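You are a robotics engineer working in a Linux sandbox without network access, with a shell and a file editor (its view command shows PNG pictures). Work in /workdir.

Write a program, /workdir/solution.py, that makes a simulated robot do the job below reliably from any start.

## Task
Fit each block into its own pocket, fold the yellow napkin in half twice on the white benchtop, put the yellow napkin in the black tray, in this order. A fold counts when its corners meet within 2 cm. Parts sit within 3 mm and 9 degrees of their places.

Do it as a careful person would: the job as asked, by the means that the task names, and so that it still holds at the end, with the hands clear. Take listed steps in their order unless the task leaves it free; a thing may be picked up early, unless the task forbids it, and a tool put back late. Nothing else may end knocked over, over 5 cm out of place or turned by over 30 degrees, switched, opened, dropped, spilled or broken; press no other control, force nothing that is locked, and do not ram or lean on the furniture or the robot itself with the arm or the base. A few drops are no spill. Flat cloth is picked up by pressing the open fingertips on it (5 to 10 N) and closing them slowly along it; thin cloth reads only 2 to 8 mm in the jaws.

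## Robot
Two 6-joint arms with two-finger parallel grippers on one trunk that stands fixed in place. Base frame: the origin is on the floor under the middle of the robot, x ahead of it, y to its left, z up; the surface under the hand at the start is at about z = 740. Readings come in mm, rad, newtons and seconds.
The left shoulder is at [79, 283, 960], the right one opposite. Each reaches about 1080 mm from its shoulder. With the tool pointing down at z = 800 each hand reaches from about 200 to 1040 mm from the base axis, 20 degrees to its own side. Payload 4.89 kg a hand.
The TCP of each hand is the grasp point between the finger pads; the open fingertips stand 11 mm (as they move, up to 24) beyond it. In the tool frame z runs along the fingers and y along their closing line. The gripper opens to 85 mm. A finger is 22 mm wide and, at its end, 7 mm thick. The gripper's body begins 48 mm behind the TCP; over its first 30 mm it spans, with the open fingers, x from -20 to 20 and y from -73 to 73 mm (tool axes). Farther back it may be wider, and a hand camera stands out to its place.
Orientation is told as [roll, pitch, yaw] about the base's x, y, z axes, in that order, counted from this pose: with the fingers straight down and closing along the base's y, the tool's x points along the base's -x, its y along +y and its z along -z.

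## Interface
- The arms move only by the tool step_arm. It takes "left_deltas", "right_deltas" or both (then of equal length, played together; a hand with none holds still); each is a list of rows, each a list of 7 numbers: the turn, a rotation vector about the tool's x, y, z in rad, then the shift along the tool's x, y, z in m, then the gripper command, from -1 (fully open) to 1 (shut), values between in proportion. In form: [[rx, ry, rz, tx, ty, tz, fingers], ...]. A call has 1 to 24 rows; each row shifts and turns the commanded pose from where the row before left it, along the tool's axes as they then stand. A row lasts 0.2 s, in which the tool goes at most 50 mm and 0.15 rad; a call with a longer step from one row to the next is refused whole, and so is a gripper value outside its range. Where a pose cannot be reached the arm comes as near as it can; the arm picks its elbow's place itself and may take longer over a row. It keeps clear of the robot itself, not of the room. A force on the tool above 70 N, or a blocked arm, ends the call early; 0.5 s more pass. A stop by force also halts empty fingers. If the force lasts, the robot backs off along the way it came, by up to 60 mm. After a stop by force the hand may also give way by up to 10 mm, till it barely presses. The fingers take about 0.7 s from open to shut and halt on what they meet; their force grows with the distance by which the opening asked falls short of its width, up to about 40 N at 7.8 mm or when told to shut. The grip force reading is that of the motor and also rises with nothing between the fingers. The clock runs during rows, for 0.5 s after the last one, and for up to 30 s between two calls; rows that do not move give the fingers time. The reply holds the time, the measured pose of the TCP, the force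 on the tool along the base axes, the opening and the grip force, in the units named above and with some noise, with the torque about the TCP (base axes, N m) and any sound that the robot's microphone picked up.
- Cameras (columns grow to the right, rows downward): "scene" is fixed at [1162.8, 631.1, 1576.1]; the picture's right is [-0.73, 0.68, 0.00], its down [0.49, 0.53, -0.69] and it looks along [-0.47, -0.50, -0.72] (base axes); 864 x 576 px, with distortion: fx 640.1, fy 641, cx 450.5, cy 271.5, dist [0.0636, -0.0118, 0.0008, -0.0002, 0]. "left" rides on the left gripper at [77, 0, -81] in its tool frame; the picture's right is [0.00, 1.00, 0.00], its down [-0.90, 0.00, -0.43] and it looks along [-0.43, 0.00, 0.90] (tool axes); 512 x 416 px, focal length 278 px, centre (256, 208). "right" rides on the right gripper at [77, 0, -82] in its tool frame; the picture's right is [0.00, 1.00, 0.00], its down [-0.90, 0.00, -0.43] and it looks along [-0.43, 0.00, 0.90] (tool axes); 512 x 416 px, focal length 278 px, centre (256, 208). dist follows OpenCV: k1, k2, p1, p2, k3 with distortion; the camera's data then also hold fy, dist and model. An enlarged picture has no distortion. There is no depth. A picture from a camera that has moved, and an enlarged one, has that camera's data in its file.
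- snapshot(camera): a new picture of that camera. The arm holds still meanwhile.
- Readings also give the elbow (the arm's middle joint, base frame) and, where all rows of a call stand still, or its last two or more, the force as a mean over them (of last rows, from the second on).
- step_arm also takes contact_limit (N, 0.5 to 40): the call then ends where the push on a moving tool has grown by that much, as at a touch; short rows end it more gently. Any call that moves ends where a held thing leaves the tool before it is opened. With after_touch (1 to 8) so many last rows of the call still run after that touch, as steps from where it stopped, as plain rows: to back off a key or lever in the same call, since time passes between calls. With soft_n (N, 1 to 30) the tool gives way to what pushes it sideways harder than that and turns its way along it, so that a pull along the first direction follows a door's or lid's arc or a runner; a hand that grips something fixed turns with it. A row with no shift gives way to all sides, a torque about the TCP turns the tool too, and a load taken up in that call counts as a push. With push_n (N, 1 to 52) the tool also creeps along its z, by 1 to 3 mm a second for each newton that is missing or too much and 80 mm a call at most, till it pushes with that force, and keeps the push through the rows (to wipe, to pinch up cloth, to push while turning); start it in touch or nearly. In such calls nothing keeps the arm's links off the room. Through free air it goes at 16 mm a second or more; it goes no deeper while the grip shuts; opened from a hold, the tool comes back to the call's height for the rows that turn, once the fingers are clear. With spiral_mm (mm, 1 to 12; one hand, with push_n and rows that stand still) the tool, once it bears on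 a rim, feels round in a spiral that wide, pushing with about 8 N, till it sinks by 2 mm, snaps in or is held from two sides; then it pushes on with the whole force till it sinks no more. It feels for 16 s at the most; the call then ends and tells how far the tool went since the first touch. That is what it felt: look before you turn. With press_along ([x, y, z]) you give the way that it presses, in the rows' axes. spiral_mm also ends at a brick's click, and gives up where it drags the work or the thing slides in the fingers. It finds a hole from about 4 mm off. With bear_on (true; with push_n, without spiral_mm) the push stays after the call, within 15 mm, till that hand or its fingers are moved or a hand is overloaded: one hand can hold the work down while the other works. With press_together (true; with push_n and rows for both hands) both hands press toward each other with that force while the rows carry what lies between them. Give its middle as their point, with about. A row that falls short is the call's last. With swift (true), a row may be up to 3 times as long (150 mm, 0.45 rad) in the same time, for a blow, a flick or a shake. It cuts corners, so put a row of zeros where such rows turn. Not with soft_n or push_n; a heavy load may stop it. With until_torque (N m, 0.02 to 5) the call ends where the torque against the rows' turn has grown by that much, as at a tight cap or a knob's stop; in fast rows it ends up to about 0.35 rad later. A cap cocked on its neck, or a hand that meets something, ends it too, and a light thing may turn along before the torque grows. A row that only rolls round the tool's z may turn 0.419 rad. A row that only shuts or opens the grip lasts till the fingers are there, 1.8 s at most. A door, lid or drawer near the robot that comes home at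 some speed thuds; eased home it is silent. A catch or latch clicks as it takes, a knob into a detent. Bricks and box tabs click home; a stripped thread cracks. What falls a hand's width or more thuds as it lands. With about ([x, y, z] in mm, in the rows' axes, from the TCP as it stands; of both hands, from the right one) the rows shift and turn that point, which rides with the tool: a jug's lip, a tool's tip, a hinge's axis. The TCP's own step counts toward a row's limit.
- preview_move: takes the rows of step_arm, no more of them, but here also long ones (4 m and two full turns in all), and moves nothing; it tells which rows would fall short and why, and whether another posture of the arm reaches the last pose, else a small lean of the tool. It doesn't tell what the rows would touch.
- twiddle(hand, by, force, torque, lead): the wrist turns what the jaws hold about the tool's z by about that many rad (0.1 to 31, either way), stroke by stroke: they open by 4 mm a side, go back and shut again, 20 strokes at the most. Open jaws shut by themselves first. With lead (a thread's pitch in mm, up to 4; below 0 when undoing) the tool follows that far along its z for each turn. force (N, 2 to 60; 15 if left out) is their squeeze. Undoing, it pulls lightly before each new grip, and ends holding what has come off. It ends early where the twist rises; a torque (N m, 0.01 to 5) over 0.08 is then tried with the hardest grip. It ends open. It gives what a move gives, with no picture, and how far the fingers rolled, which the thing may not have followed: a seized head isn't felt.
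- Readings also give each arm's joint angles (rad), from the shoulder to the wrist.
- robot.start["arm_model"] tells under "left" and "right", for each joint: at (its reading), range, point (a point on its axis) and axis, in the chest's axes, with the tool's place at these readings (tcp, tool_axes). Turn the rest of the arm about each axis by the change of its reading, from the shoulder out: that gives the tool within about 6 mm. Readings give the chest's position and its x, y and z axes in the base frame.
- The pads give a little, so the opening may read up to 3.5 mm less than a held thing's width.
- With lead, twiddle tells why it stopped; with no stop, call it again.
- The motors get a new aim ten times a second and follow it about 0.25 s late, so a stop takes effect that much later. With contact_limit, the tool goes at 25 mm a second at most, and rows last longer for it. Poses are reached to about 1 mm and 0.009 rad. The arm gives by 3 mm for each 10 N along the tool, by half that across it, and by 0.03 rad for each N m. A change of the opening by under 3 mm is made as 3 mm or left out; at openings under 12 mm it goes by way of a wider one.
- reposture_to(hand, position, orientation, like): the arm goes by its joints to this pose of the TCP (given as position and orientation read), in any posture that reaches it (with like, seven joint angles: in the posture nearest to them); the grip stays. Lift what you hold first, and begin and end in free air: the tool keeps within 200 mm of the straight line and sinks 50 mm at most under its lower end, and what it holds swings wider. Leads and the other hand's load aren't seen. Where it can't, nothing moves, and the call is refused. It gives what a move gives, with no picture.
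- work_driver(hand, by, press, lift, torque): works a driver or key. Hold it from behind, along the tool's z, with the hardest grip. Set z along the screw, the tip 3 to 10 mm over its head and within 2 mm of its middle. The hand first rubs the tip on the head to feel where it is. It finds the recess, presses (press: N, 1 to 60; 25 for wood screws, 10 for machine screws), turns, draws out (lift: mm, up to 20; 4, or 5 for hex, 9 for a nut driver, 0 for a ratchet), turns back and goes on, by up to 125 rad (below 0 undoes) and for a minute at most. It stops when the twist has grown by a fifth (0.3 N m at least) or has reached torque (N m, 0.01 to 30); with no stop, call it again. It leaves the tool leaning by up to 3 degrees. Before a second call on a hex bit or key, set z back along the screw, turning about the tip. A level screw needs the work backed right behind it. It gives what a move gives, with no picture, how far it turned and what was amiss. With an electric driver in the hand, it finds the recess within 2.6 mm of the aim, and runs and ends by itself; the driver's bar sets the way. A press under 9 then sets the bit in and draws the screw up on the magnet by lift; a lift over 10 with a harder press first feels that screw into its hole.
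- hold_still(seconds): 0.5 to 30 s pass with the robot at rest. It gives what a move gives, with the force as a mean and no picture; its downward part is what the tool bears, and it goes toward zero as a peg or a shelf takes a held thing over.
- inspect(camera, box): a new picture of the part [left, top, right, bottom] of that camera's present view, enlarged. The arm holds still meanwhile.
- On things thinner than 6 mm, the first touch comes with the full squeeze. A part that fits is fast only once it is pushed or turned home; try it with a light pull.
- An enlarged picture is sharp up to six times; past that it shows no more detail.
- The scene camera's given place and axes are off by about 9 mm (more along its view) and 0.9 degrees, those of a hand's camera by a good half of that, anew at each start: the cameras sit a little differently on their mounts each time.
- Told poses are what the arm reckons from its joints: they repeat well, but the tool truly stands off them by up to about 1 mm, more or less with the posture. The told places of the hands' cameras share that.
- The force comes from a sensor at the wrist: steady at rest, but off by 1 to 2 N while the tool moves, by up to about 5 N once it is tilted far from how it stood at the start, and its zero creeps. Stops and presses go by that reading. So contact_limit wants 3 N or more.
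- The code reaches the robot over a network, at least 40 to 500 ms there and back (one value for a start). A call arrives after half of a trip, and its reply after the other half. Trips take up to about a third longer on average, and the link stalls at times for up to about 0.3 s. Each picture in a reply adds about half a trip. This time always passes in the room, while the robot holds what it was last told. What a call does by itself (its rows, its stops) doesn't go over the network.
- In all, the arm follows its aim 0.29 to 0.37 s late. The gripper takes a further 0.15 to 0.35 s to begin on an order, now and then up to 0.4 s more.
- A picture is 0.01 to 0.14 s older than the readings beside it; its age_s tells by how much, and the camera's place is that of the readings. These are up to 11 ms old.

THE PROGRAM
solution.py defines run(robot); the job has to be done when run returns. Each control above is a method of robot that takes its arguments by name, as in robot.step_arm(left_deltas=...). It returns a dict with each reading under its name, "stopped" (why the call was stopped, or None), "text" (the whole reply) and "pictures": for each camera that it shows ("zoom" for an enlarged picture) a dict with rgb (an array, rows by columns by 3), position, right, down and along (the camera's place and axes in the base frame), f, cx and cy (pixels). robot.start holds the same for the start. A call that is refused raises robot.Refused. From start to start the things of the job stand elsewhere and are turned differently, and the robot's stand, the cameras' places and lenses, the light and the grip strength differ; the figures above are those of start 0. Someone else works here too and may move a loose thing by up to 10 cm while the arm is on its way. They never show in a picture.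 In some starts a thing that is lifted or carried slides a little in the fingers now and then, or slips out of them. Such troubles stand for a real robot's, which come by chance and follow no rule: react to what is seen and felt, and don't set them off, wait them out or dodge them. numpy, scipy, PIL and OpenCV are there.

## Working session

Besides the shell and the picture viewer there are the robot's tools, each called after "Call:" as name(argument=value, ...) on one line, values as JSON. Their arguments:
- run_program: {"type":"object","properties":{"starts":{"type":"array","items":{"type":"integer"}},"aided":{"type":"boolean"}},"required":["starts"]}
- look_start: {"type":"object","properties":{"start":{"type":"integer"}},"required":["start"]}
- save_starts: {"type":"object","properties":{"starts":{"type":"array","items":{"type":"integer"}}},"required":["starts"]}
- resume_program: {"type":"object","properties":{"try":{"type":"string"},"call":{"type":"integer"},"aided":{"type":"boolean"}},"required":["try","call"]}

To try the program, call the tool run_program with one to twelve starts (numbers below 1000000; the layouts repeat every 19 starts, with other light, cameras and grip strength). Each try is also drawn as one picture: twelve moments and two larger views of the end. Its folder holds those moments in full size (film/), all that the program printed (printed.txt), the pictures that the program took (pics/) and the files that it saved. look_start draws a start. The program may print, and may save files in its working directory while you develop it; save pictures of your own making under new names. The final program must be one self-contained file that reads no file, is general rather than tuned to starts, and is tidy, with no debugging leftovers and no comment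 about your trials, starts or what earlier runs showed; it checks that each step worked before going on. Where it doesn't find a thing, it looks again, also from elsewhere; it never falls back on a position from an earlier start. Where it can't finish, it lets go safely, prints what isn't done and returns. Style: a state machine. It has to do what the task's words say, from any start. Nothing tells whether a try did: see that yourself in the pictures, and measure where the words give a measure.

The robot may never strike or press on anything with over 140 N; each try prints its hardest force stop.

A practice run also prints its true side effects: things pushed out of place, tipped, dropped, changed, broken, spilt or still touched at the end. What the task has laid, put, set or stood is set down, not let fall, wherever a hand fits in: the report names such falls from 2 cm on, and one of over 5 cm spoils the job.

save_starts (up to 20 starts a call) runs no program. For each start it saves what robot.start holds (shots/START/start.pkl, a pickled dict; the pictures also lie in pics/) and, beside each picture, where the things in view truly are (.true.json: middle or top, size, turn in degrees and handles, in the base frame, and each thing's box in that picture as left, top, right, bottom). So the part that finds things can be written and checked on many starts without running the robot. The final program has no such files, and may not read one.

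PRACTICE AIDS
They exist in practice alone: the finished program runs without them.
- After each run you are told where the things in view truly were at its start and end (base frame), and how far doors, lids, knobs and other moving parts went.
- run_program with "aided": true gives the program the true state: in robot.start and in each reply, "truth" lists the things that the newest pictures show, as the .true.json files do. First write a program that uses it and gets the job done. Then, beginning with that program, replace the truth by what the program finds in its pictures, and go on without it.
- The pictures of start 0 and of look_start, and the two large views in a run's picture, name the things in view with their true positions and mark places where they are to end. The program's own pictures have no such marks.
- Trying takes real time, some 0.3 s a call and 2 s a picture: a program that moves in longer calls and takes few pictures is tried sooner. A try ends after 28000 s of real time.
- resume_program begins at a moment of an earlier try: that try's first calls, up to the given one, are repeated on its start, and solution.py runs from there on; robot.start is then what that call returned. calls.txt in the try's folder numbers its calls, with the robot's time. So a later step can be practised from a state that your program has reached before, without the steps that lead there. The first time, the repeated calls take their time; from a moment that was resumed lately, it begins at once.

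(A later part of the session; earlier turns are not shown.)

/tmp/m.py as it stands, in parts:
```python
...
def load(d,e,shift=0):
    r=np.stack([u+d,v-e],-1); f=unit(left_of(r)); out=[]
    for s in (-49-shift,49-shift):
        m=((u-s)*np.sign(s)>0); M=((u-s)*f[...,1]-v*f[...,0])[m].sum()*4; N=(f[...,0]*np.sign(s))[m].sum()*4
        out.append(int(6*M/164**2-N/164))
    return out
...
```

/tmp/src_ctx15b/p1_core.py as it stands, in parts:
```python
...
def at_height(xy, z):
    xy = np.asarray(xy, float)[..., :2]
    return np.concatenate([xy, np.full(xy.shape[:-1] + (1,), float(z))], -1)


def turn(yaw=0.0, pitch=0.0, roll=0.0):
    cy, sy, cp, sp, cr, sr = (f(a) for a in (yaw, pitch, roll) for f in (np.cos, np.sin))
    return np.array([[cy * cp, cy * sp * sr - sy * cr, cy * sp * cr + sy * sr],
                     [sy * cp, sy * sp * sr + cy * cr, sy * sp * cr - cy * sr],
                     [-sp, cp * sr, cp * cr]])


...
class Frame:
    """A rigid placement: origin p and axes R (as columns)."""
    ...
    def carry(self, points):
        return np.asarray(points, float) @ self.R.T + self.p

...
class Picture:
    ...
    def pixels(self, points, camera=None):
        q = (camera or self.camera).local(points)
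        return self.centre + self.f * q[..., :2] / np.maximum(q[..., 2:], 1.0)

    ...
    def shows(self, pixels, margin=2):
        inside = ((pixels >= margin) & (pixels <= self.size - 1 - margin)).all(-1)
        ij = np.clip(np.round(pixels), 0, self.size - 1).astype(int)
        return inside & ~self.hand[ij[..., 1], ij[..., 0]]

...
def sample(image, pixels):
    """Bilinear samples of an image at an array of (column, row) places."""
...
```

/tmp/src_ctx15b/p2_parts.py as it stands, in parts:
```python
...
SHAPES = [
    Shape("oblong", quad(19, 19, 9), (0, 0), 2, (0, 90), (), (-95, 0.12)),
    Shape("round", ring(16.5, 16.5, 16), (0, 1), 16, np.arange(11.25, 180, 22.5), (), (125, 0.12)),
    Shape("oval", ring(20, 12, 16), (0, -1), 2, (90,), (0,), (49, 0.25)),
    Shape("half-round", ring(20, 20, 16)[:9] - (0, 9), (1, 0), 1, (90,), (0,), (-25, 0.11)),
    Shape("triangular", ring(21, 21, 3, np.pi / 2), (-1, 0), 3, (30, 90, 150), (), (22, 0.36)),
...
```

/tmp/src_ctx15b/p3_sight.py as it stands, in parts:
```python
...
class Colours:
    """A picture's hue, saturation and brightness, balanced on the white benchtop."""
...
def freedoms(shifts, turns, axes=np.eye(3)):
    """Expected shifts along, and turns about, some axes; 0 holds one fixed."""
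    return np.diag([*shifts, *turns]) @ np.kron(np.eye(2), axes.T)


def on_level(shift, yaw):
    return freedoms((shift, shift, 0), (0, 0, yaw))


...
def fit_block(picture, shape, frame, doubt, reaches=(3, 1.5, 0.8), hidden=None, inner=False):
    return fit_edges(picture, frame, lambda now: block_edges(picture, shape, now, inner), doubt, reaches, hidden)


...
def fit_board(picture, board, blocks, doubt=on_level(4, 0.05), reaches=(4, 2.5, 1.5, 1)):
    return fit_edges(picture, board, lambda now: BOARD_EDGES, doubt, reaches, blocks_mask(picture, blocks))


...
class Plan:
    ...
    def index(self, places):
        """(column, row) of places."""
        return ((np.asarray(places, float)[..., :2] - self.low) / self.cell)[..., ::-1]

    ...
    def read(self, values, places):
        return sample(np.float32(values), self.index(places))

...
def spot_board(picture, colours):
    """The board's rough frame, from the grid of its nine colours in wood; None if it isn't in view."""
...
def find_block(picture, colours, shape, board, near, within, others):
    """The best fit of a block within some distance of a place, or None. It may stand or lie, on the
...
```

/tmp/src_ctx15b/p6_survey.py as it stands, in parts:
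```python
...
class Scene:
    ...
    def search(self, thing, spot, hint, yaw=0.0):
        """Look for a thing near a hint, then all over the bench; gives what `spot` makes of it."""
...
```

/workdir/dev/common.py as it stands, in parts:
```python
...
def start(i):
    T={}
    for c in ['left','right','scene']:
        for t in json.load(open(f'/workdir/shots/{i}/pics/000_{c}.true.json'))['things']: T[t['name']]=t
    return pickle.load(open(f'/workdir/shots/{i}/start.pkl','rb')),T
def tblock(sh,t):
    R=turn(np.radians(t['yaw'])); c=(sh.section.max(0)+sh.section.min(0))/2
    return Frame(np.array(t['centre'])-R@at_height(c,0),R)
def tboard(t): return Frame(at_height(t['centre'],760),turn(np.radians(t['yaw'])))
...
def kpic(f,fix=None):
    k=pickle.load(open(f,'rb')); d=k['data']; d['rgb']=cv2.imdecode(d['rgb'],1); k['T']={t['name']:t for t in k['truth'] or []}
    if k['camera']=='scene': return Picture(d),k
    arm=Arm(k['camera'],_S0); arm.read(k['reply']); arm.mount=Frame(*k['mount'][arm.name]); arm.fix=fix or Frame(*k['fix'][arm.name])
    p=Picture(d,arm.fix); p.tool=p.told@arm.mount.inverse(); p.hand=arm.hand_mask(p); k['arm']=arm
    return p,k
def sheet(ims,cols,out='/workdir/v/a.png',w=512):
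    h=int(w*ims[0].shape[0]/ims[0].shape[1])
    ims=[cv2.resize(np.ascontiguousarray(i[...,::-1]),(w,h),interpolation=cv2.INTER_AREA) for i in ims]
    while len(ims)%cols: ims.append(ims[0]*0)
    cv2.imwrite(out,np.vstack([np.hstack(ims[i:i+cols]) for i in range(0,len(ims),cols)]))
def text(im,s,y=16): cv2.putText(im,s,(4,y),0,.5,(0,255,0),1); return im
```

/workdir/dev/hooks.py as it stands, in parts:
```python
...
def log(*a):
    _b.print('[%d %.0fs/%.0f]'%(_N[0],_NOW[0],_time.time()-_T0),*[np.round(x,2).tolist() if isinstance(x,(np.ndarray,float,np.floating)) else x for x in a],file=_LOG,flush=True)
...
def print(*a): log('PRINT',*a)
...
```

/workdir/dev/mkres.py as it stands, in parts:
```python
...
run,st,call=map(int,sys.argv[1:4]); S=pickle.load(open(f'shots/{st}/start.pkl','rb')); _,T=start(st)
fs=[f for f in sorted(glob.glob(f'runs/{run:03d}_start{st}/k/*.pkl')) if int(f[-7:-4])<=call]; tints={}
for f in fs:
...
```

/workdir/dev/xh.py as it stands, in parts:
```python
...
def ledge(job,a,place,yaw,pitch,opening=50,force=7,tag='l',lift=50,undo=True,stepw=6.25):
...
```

```bash
cd /workdir && cat > /tmp/g.py <<'EOF'
exec(open('dev/common.py').read())
import re
ims=[]
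for d in sorted(glob.glob('runs/09[15]_start*')):
    st=None;rec=None
    for l in open(d+'/log.txt'):
        m=re.match(r'\[(\d+) \S+ +(\w+) (.*)',l)
        if not m: continue
        k,r=m.group(2),m.group(3)
        if k=='FACES': w=r.split()[1]
        if k=='pic' and 'g_stow' in r:
            p,kk=kpic(d+'/k/%03d.pkl'%int(m.group(1))); im=np.uint8(255*(p.rgb/255.)**0.55)[110:400,110:400].copy(); rec=im; text(im,f'{d[5:8]}_{d[14:]}:{m.group(1)} w{w}'); ims.append(im)
        if k=='GAPS' and r.startswith('check_tray') and rec is not None: text(rec,'gap '+re.search(r'MAX (\d+)',r).group(1),34); rec=None
sheet(ims,6,w=290)
EOF
python3 /tmp/g.py; cat > /tmp/c.py <<'EOF'
exec(open('dev/common.py').read())
d='runs/095_start153'
p,k=kpic(d+'/k/004.pkl'); tb=tboard(k['T']['block board']); g=spot_board(p,Colours(p,k['tint']))
f=fit_board(p,g,{},freedoms((5,5,5),(0.01,0.01,0.06)),(6,4,2.5,1.5,1)); b=Frame(at_height(f.frame.p,760),turn(f.frame.yaw)); print('true',tb.p,tb.yaw,'guess',g.p,g.yaw,'fit',f.frame.p,f.frame.yaw,f.support)
for n in (6,8,10,12,14,16):
    p,k=kpic(d+'/k/%03d.pkl'%n); out=[]
    for st in (b,tb):
        f=fit_board(p,st,{},freedoms((8,8,8),(0.015,0.015,0.04)),(14,9,6,4,2.5,1.5,1)); out+=['%.2f'%f.support,(f.frame.p-tb.p).round(1)]
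    g=spot_board(p,Colours(p,k['tint']))
    if g is not None:
        f=fit_board(p,g,{},freedoms((5,5,5),(0.01,0.01,0.06)),(6,4,2.5,1.5,1)); out+=['spot %.2f'%f.support,(f.frame.p-tb.p).round(1)]
    print(n,*out)
EOF
python3 /tmp/c.py; sed -n 100,200p src/p3_sight.py
```

```text
true [864. 245. 760.] 2.6179938779914944 guess [854. 242. 760.] 2.5830872929516078 fit [853.80592919 243.00650616 762.56080455] 2.6130589330020495 0.9957716701902748
6 0.97 [-9.5 -1.8  1.8] 0.97 [-9.5 -1.8  1.8] spot 0.97 [-9.5 -1.8  1.8]
8 1.00 [-9.8 -1.8  2.1] 1.00 [-9.8 -1.8  2.1] spot 1.00 [-9.8 -1.8  2.1]
10 0.99 [-9.7 -1.7  2.7] 0.99 [-9.7 -1.7  2.7] spot 0.99 [-9.7 -1.7  2.6]
12 0.40 [-8.8 -4.4  3.2] 0.99 [  0.9 -10.    2.9] spot 0.99 [  0.9 -10.    2.9]
14 0.98 [-9.4 -1.7  2.9] 0.98 [-9.4 -1.7  2.9] spot 0.98 [-9.4 -1.7  2.9]
16 0.19 [ -5.6  -2.2 -18.2] 1.00 [-2.   9.2  2.8] spot 1.00 [-2.   9.2  2.8]

def joined(parts):
    return Edges(*(np.concatenate(column) for column in zip(*parts)))


BOARD_EDGES = joined([along_edges(at_height(BOARD_OUTLINE[::-1], 0), 4.0, True)]
                     + [along_edges(at_height(shape.rim, 0), 3.0, True) for shape in SHAPES])


def block_edges(picture, shape, frame, inner):
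    """A block's outline in a picture, and on request the edges between its end and its sides."""
    order = cv2.convexHull(np.float32(picture.pixels(frame.carry(shape.corners))), clockwise=True,
                           returnPoints=False)[:, 0]
    parts = [along_edges(shape.corners[order], 1.5, False)]
    eye = frame.local(picture.camera.p)
    if inner and abs(eye[2]) > BLOCK_HEIGHT / 2:
        z = np.sign(eye[2]) * (BLOCK_HEIGHT - BLOCK_CHAMFER) / 2
        loop = grown(shape.section, -BLOCK_CHAMFER / 2)
        for a, b in zip(loop, np.roll(loop, -1, 0)):
            if (eye[:2] - a) @ left_of(unit(b - a)) < -10:
                parts.append(along_edges(at_height([a, b], z), 3.0, False, closed=False))
    return joined(parts)


def match_edges(picture, image, frame, edges, reach, hidden):
    """For each sample of a model's edges, the picture's edge that lies within `reach` mm of it."""
    world = frame.carry(edges.points)
    pixels = picture.pixels(world)
    tangent = unit(picture.pixels(world + edges.tangents @ frame.R.T) - pixels)
    normal = left_of(tangent)
    scale = picture.scale_at(world.mean(0))
    span = max(2.5, reach * scale)
    offsets = np.linspace(span + 1, -span - 1, 2 * int(min(2 * span, 24)) + 5)
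    line = pixels[:, None] + offsets[:, None] * normal[:, None]
    seen = picture.shows(pixels, 4) & (sample(hidden, line[:, len(offsets) // 4:-len(offsets) // 4]).max(1) < 0.5)
    width = np.clip(0.6 * scale, 1, 3)
    profile = np.mean([sample(image, line + k * width * tangent[:, None]) for k in (-1, -0.5, 0, 0.5, 1)], 0)
    step = offsets[0] - offsets[1]
    slope = length(profile[:, 2:] - profile[:, :-2]) / (2 * step)
    slope /= np.sqrt(profile.mean((1, 2)) + 6)[:, None]
    before, middle, after = slope[:, :-2], slope[:, 1:-1], slope[:, 2:]
    offsets = offsets[2:-2]
    peak = (middle >= before) & (middle > after) & (middle > np.maximum(0.22, 0.35 * middle.max(1, keepdims=True)))
    merit = np.where(edges.sided[:, None], 100 + offsets, middle * (1 - 0.5 * (offsets / span) ** 2))
    best = np.where(peak, merit, -1).argmax(1)
    rows = np.arange(len(best))
    a, b, c = before[rows, best], middle[rows, best], after[rows, best]
    found = offsets[best] - step * np.clip(0.5 * (a - c) / np.minimum(a - 2 * b + c, -1e-9), -0.5, 0.5)
    good = seen & peak.any(1)
    return Matches(edges.points[good], normal[good], (pixels + found[:, None] * normal)[good], int(seen.sum()))


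def nudged(frame, change):
    return Frame(frame.p + change[:3], spin(change[3:]) @ frame.R)


def edge_gaps(picture, frame, matches, camera=None):
    """How far, in mm, the matched edges lie from the model's."""
    gaps = ((picture.pixels(frame.carry(matches.points), camera) - matches.targets) * matches.normals).sum(1)
    return gaps / picture.scale_at(frame.p)


def fit_edges(picture, frame, edges_at, doubt, reaches, hidden=None):
    """Move a model till its edges lie on the picture's. Each row of `doubt` is a way in which its frame
    may be off, by the amount expected. Gives the frame, the share of edges found and the error left."""
    image = cv2.GaussianBlur(np.float32(picture.rgb), (0, 0), 0.8)
    hidden = np.float32(picture.hand if hidden is None else picture.hand | hidden)
    basis = doubt[length(doubt) > 0]
    change = np.zeros(len(basis))
    floor = max(0.25, 0.45 / picture.scale_at(frame.p))
    for reach in reaches:
        now = nudged(frame, change @ basis)
        matches = match_edges(picture, image, now, edges_at(now), reach, hidden)
        if len(matches.points) < 12:
            return Fit(frame, 0.0, np.inf, matches)
        for tolerance in np.maximum(floor, reach * np.array([0.6, 0.35, 0.2, 0.2])):
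            gaps, *others = (edge_gaps(picture, nudged(frame, (change + d) @ basis), matches)
                             for d in [0, *np.eye(len(basis)) * 0.01])
            slopes = (np.array(others) - gaps) / 0.01
            weighted = slopes / (1 + (gaps / tolerance) ** 2) ** 2
            information = weighted @ slopes.T + np.eye(len(basis))
            change -= np.linalg.solve(information, weighted @ gaps + change)
    frame = nudged(frame, change @ basis)
    support = (np.abs(edge_gaps(picture, frame, matches)) < 2 * floor).sum() / matches.seen
    spread = basis.T @ np.linalg.inv(information) @ basis
    return Fit(frame, float(support), float(np.sqrt(np.trace(spread[:2, :2]))), matches)


def fit_block(picture, shape, frame, doubt, reaches=(3, 1.5, 0.8), hidden=None, inner=False):
    return fit_edges(picture, frame, lambda now: block_edges(picture, shape, now, inner), doubt, reaches, hidden)


def blocks_mask(picture, blocks):
    """Where blocks, given as {shape: frame}, show in a picture."""
    mask = np.zeros(picture.rgb.shape[:2], bool)
    for shape, frame in blocks.items():
        if picture.camera.local(frame.p)[2] > 40:
            mask |= picture.outline_mask(frame.carry(shape.corners * 1.06))
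    return mask
```

View /workdir/v/a.png

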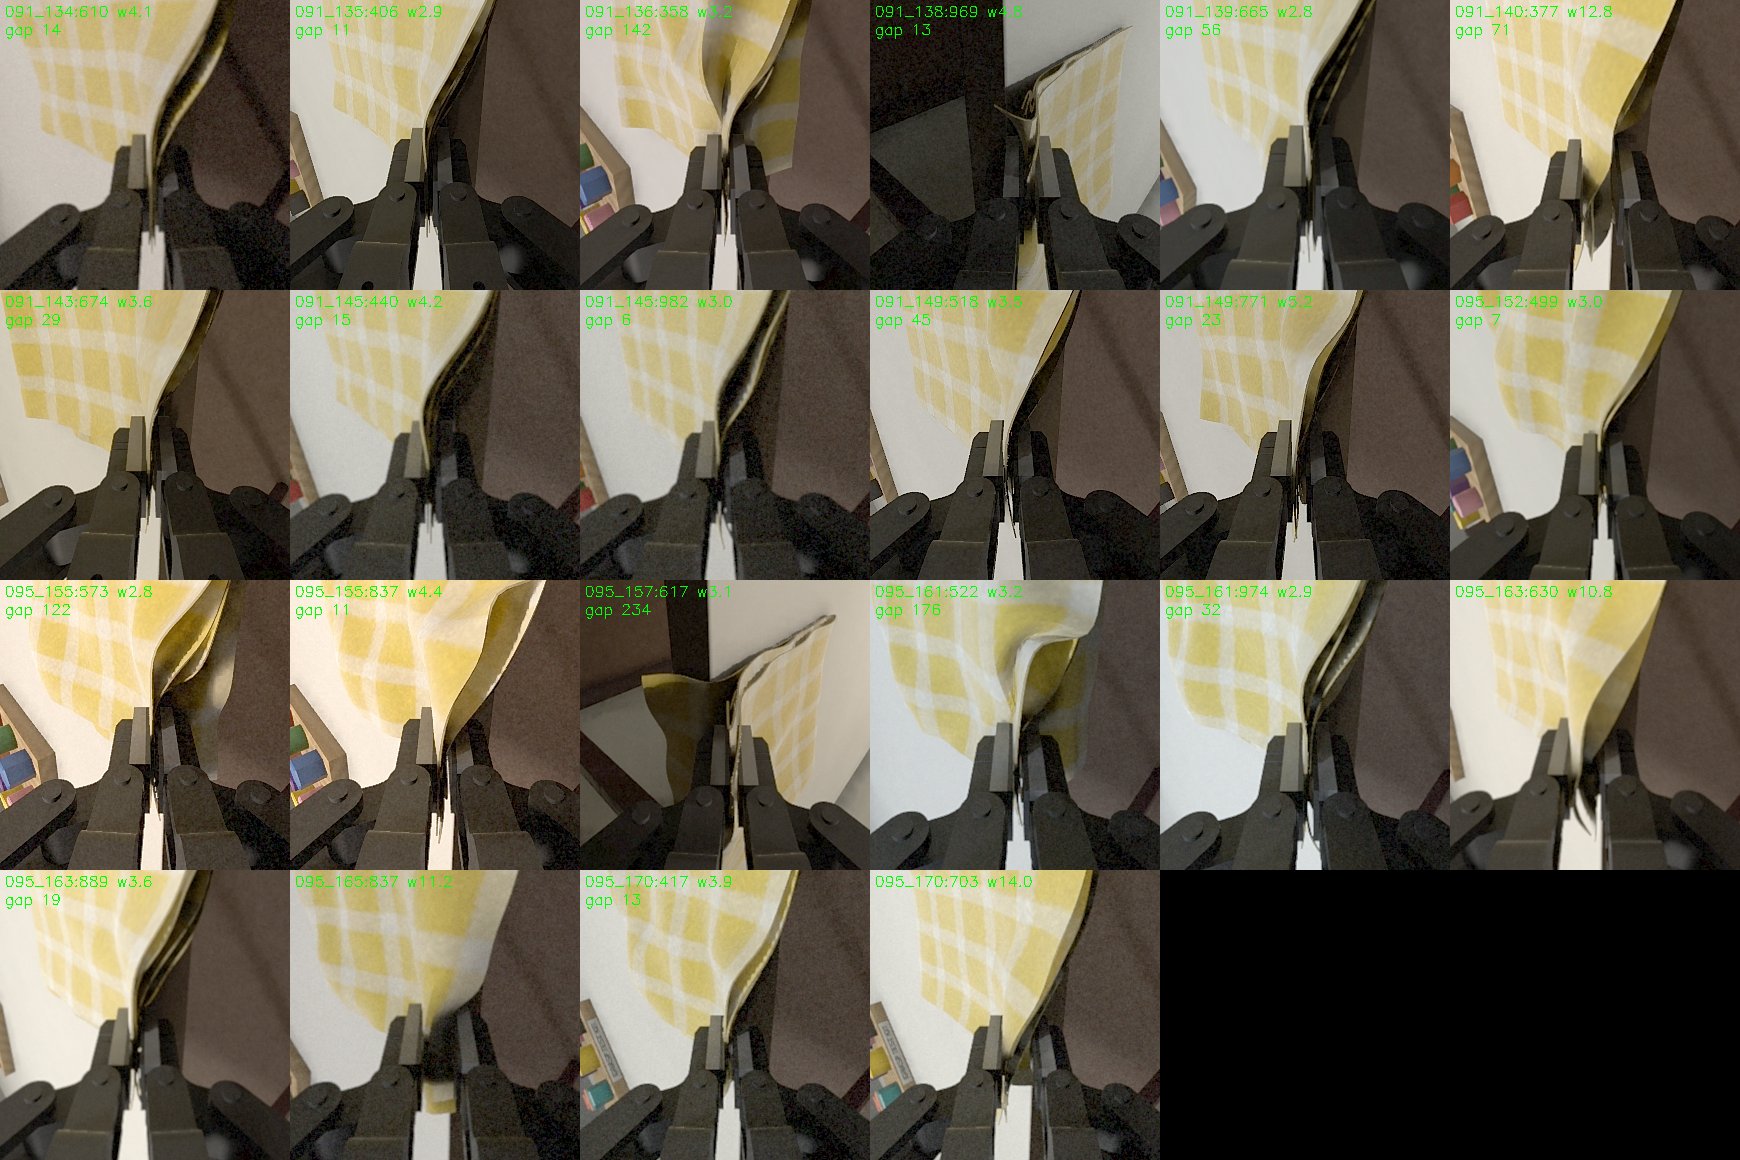

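```bash
cd /workdir && cat > /tmp/g2.py <<'EOF'
exec(open('dev/common.py').read())
import re
ims=[]
for d in sorted(glob.glob('runs/09[15]_start*')):
    for l in open(d+'/log.txt'):
        m=re.match(r'\[(\d+) \S+ +(\w+) (.*)',l)
        if not m: continue
        k,r=m.group(2),m.group(3)
        if k=='FACES': w=r.split()[1]; led=eval(r[r.index('['):])
        if k=='pic' and ('g_stow' in r or 'g_fold_twice' in r):
            p,kk=kpic(d+'/k/%03d.pkl'%int(m.group(1))); ledge=Frame((*led,740),turn(np.pi/2*(led[1]<-500)))
            S=pickle.load(open('shots/0/start.pkl','rb'))
            tint=[pickle.load(open(f,'rb'))['tint'] for f in sorted(glob.glob(d+'/k/*.pkl'))[1:2]][0]
            out=[]
            for zs in ((-20,-10),(-26,-14)):
                pts=ledge.carry(np.array([(-7,y,z) for y in np.arange(-24,25,2.) for z in np.arange(*zs,1.5)])); px=p.pixels(pts)
                px=px[p.shows(px)]
                rgb=sample(cv2.GaussianBlur(np.float32(p.rgb),(0,0),2),px)
                f=(rgb[:,1]-rgb[:,2])/(rgb[:,0]+rgb[:,1]+6); g=(rgb[:,0]-rgb[:,1])/(rgb[:,0]+rgb[:,1]+6)
                out+=[len(px),np.percentile(f,(50,80)).round(2),np.percentile(g,50).round(2),rgb.mean(0).round()]
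            print(d[5:8],d[14:],r.split()[1][2:6],w,*out)
            if 'stow' in r:
                im=np.uint8(255*(p.rgb/255.)**0.55)
                for q in px[::3]: cv2.circle(im,tuple(np.int32(q)),0,(0,255,255),-1)
                ims.append(text(im[110:400,110:400].copy(),d[14:]))
sheet(ims[:4]+ims[11:16]+ims[20:21],5,w=290)
EOF
python3 /tmp/g2.py; sed -n 1,62p src/p3_sight.py | grep -n "class Colours" -A26; sed -n 305,346p src/p3_sight.py; cat > /tmp/h.py <<'EOF'
exec(open('dev/common.py').read())
d='runs/095_start166'; sh=[s for s in SHAPES if s.name=='half-round'][0]
for f in sorted(glob.glob(d+'/k/*.pkl')):
    n=int(f[-7:-4])
    if 172<=n<=179 or 26<=n<=37:
        p,k=kpic(f)
        if k['tag']!='find_blocks' or 'half-round block' not in k['T']: continue
        T=k['T']; b=tboard(T['block board']) if 'block board' in T else b; t=tblock(sh,T['half-round block']); C=Colours(p,k['tint'])
        fit=find_block(p,C,sh,b,p.on_level(p.size*(0.5,0.4),740),380,{})
        print(n,fit and (round(fit.support,2),(fit.frame.p-t.p).round(),round(fit.frame.lean,2)),'true fit',round(fit_block(p,sh,t,on_level(3,0.1),(4,2,1)).support,2),p.pixels(t.p).round())
EOF
python3 /tmp/h.py
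```

```text
091 134 fold 1.9 173 [0.11 0.12] 0.2 [13.  8.  5.] 200 [0.11 0.12] 0.2 [15.  9.  6.]
091 134 stow 4.1 174 [0.12 0.16] 0.18 [23. 16.  9.] 200 [0.11 0.13] 0.2 [21. 14.  8.]
091 135 fold 1.9 170 [0.12 0.12] 0.16 [24. 16. 11.] 199 [0.12 0.12] 0.16 [24. 17. 11.]
091 135 stow 2.9 173 [0.11 0.11] 0.15 [27. 20. 14.] 200 [0.11 0.11] 0.15 [28. 20. 14.]
091 136 fold 1.9 170 [0.09 0.1 ] 0.17 [32. 22. 16.] 199 [0.09 0.09] 0.17 [35. 24. 18.]
091 136 stow 3.2 171 [0.29 0.3 ] 0.12 [54. 43. 19.] 200 [0.29 0.3 ] 0.12 [56. 44. 19.]
091 138 fold 1.9 171 [0.1  0.11] 0.04 [10.  9.  7.] 200 [0.1  0.11] 0.04 [11. 10.  7.]
091 138 stow 4.8 172 [0.1  0.11] 0.03 [12. 11.  8.] 200 [0.1  0.11] 0.03 [13. 12.  9.]
091 139 fold 2.0 173 [0.14 0.15] 0.11 [15. 11.  7.] 200 [0.11 0.14] 0.12 [22. 16. 12.]
091 139 stow 2.8 173 [0.14 0.15] 0.11 [17. 14.  9.] 200 [0.11 0.14] 0.11 [25. 19. 14.]
091 140 fold 2.1 174 [0.14 0.15] 0.17 [19. 13.  8.] 200 [0.11 0.13] 0.17 [27. 18. 12.]
091 140 stow 12.8 161 [0.13 0.16] 0.16 [21. 15.  9.] 200 [0.1  0.12] 0.16 [30. 21. 15.]
091 141 fold 12.5 166 [0.09 0.11] 0.03 [10.  9.  7.] 200 [0.09 0.1 ] 0.03 [14. 13. 10.]
091 143 fold 1.9 174 [0.14 0.17] 0.17 [24. 16.  9.] 200 [0.13 0.14] 0.17 [32. 22. 14.]
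091 143 stow 3.6 174 [0.14 0.17] 0.16 [26. 18. 11.] 200 [0.13 0.13] 0.16 [37. 25. 17.]
091 145 fold 1.9 170 [0.12 0.15] 0.13 [19. 14.  9.] 199 [0.1  0.11] 0.14 [25. 19. 14.]
091 145 stow 4.2 173 [0.12 0.15] 0.13 [22. 16. 11.] 200 [0.09 0.11] 0.13 [28. 21. 16.]
091 145 fold 1.9 173 [0.12 0.15] 0.13 [18. 13.  9.] 200 [0.1  0.12] 0.14 [24. 18. 13.]
091 145 stow 3.0 170 [0.12 0.14] 0.13 [20. 15. 10.] 199 [0.1  0.11] 0.13 [26. 19. 14.]
091 149 fold 2.1 171 [0.09 0.1 ] 0.14 [32. 23. 17.] 200 [0.09 0.1 ] 0.14 [33. 24. 18.]
091 149 stow 3.5 169 [0.09 0.1 ] 0.14 [33. 24. 18.] 199 [0.09 0.1 ] 0.14 [34. 25. 19.]
091 149 fold 2.1 171 [0.1 0.1] 0.15 [29. 21. 15.] 200 [0.1 0.1] 0.14 [30. 22. 16.]
091 149 stow 5.2 171 [0.1 0.1] 0.14 [31. 23. 17.] 200 [0.09 0.1 ] 0.14 [32. 24. 18.]
095 152 fold 1.9 169 [0.13 0.14] 0.15 [15. 10.  6.] 199 [0.11 0.13] 0.14 [21. 15. 10.]
095 152 stow 3.0 173 [0.14 0.15] 0.14 [15. 10.  6.] 200 [0.11 0.14] 0.14 [22. 16. 11.]
095 152 fold 10.7 171 [0.14 0.15] 0.14 [15. 10.  6.] 200 [0.1  0.14] 0.13 [23. 17. 12.]
095 154 fold 2.1 172 [0.14 0.15] 0.08 [17. 14.  9.] 200 [0.11 0.14] 0.08 [24. 19. 14.]
095 155 fold 2.1 171 [0.12 0.13] 0.2 [16.  9.  6.] 200 [0.12 0.13] 0.2 [25. 15. 10.]
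095 155 stow 2.8 171 [0.23 0.28] 0.16 [25. 17.  7.] 200 [0.2  0.26] 0.13 [35. 26. 13.]
095 155 fold 2.1 170 [0.13 0.14] 0.2 [19. 11.  7.] 199 [0.12 0.13] 0.19 [31. 20. 13.]
095 155 stow 4.4 171 [0.13 0.18] 0.17 [41. 30. 17.] 200 [0.12 0.14] 0.18 [47. 34. 22.]
095 157 fold 2.0 174 [0.11 0.11] 0.05 [23. 21. 15.] 200 [0.11 0.11] 0.05 [34. 31. 23.]
095 157 stow 3.1 174 [0.25 0.26] 0.17 [18. 12.  3.] 200 [0.24 0.26] 0.16 [21. 15.  4.]
095 158 fold 2.1 172 [0.12 0.14] 0.17 [24. 17. 11.] 200 [0.11 0.11] 0.16 [31. 22. 15.]
095 161 fold 2.1 175 [0.11 0.12] 0.1 [12. 10.  7.] 200 [0.08 0.11] 0.1 [19. 15. 12.]
095 161 stow 3.2 175 [0.3  0.31] 0.08 [28. 24.  9.] 200 [0.29 0.3 ] 0.07 [30. 26. 10.]
095 161 fold 2.1 175 [0.12 0.13] 0.09 [15. 12.  8.] 200 [0.08 0.11] 0.1 [22. 18. 14.]
095 161 stow 2.9 175 [0.12 0.13] 0.1 [15. 12.  8.] 200 [0.09 0.12] 0.1 [22. 18. 14.]
095 163 fold 2.2 167 [0.1 0.1] 0.14 [37. 27. 20.] 198 [0.1 0.1] 0.14 [37. 27. 20.]
095 163 stow 10.8 163 [0.1 0.1] 0.15 [33. 24. 18.] 198 [0.1 0.1] 0.15 [33. 24. 18.]
095 163 fold 2.2 165 [0.1 0.1] 0.14 [40. 30. 22.] 197 [0.1 0.1] 0.14 [40. 30. 22.]
095 163 stow 3.6 169 [0.1 0.1] 0.14 [36. 26. 20.] 199 [0.1 0.1] 0.14 [36. 26. 20.]
095 165 fold 2.0 172 [0.08 0.09] 0.15 [17. 12.  9.] 200 [0.09 0.1 ] 0.15 [22. 16. 12.]
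095 165 stow 11.2 159 [0.08 0.1 ] 0.11 [32. 27. 22.] 199 [0.08 0.09] 0.13 [28. 22. 17.]
095 170 fold 2.0 169 [0.09 0.12] 0.12 [27. 21. 16.] 199 [0.08 0.09] 0.12 [32. 24. 19.]
095 170 stow 3.9 168 [0.09 0.11] 0.12 [25. 19. 14.] 198 [0.09 0.1 ] 0.12 [29. 22. 17.]
095 170 fold 2.5 169 [0.1  0.11] 0.12 [26. 20. 15.] 199 [0.09 0.1 ] 0.12 [30. 23. 17.]
095 170 stow 14.0 151 [0.09 0.1 ] 0.12 [29. 22. 17.] 196 [0.09 0.09] 0.12 [32. 25. 20.]
095 170 fold 2.0 167 [0.09 0.11] 0.12 [26. 20. 15.] 198 [0.09 0.1 ] 0.12 [29. 22. 17.]
34:class Colours:
35-    """A picture's hue, saturation and brightness, balanced on the white benchtop."""
36-
37-    def __init__(self, picture, tint):
38-        smooth = cv2.GaussianBlur(np.float32(picture.rgb), (0, 0), 0.9)
39-        rgb = smooth / np.float32(tint) + 1.5
40-        plain = (hue_and_saturation(rgb)[1] < 0.1) & (rgb.min(2) > 0.6 * np.percentile(rgb.min(2), 97))
41-        if plain.mean() > 0.15:
42-            own = np.median(rgb[plain], 0)
43-            rgb = rgb / (own / own.mean())
44-        self.hue, self.saturation = hue_and_saturation(rgb)
45-        self.bright, self.red = np.float32(rgb.mean(2)), rgb[..., 0]
46-        self.free = ~picture.hand
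47-
48-    def near(self, hue, spread, least):
49-        return (np.abs((self.hue - hue + 180) % 360 - 180) < spread) & (self.saturation > least) & self.free
50-
51-    def wood(self):
52-        return self.near(31, 11, 0.17) & (self.saturation < 0.47)
53-
54-    def bench(self):
55-        return (self.saturation < 0.13) & (self.bright > 0.3 * np.percentile(self.bright, 95)) & self.free
56-
57-    def darker(self, ratio, radius):
58-        """Grey pixels darker than their surroundings."""
59-        size = 2 * int(radius) + 1
60-        around = cv2.morphologyEx(self.bright, cv2.MORPH_CLOSE, np.ones((size, size), np.uint8))
            centroid = np.array([moments["m10"], moments["m01"]]) / moments["m00"]
            frame = frame.shifted(picture.on_level(middle, frame.p[2]) - picture.on_level(centroid, frame.p[2]))
            outline = (hull_of(picture.pixels(frame.carry(shape.corners))) - middle) * shrink + 60
            drawn = cv2.fillConvexPoly(np.zeros((120, 120), np.uint8), np.int32(outline * 8), 1, shift=3)
            both = float((patch * drawn).sum())
            scored.append((both / (patch.sum() + drawn.sum() - both), frame))
    return sorted(scored, key=lambda entry: -entry[0])


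def colour_share(picture, colours, shape, frame, hidden):
    """How fully a block's colour fills its outline, from 0 to 1."""
    inside = picture.outline_mask(frame.carry(shape.corners)) & ~hidden & ~picture.hand
    own = colours.of_block(shape, 36 * picture.scale_at(frame.p))
    return min(1.0, own[inside].mean() / 0.5) if inside.any() else 0.0


def find_block(picture, colours, shape, board, near, within, others):
    """The best fit of a block within some distance of a place, or None. It may stand or lie, on the
    bench or on the board."""
    hidden = blocks_mask(picture, {s: f for s, f in others.items()
                                   if length(f.p - picture.camera.p) < length(near - picture.camera.p)})
    patches = [(b, m) for b, m in block_blobs(picture, colours, shape, board) if length((m - near)[:2]) < within]
    best = (0.45, None)
    for rests in (shape.rests()[:1], shape.rests()[1:]):
        for blob, middle in patches[:8]:
            on_board = np.abs(board.local(middle)[:2]).max() < BOARD_HALF
            guesses = rests_like(picture, shape, blob, BENCH_Z + BOARD_HEIGHT * on_board, rests)
            tried = []
            for overlap, frame in guesses:
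                if overlap < max(0.4, guesses[0][0] - 0.1) or len(tried) == 4:
                    break
                if all(length(rotvec_of(frame.R @ other.R.T)) > 0.3 for other in tried):
                    tried.append(frame)
                    fit = fit_block(picture, shape, frame, on_level(4, 0.3), (5, 3, 1.5, 0.8), hidden)
                    merit = fit.support * colour_share(picture, colours, shape, fit.frame, hidden)
                    if merit > best[0] and fit.error < 1.0:
                        best = (merit, fit._replace(support=merit))
        if best[0] > 0.8:
            break
    return best[1]


27 (0.54, array([ 3., 13.,  0.]), 0.0) true fit 1.0 [ -3. 141.]
29 None true fit 1.0 [251. -29.]
31 (0.95, array([  8., -10., -12.]), 1.57) true fit 1.0 [  3. 249.]
33 (1.0, array([1., 0., 0.]), 0.0) true fit 1.0 [192. 250.]
35 None true fit 0.0 [-55. 119.]
37 (1.0, array([1., 0., 0.]), 0.0) true fit 1.0 [175. 115.]
173 (1.0, array([1., 0., 0.]), 0.0) true fit 1.0 [167.  80.]
175 (0.54, array([ 2., 12.,  0.]), 0.0) true fit 1.0 [ -3. 139.]
177 None true fit 1.0 [251. -27.]
179 (0.93, array([  7., -10., -12.]), 1.57) true fit 1.0 [  5. 251.]
```

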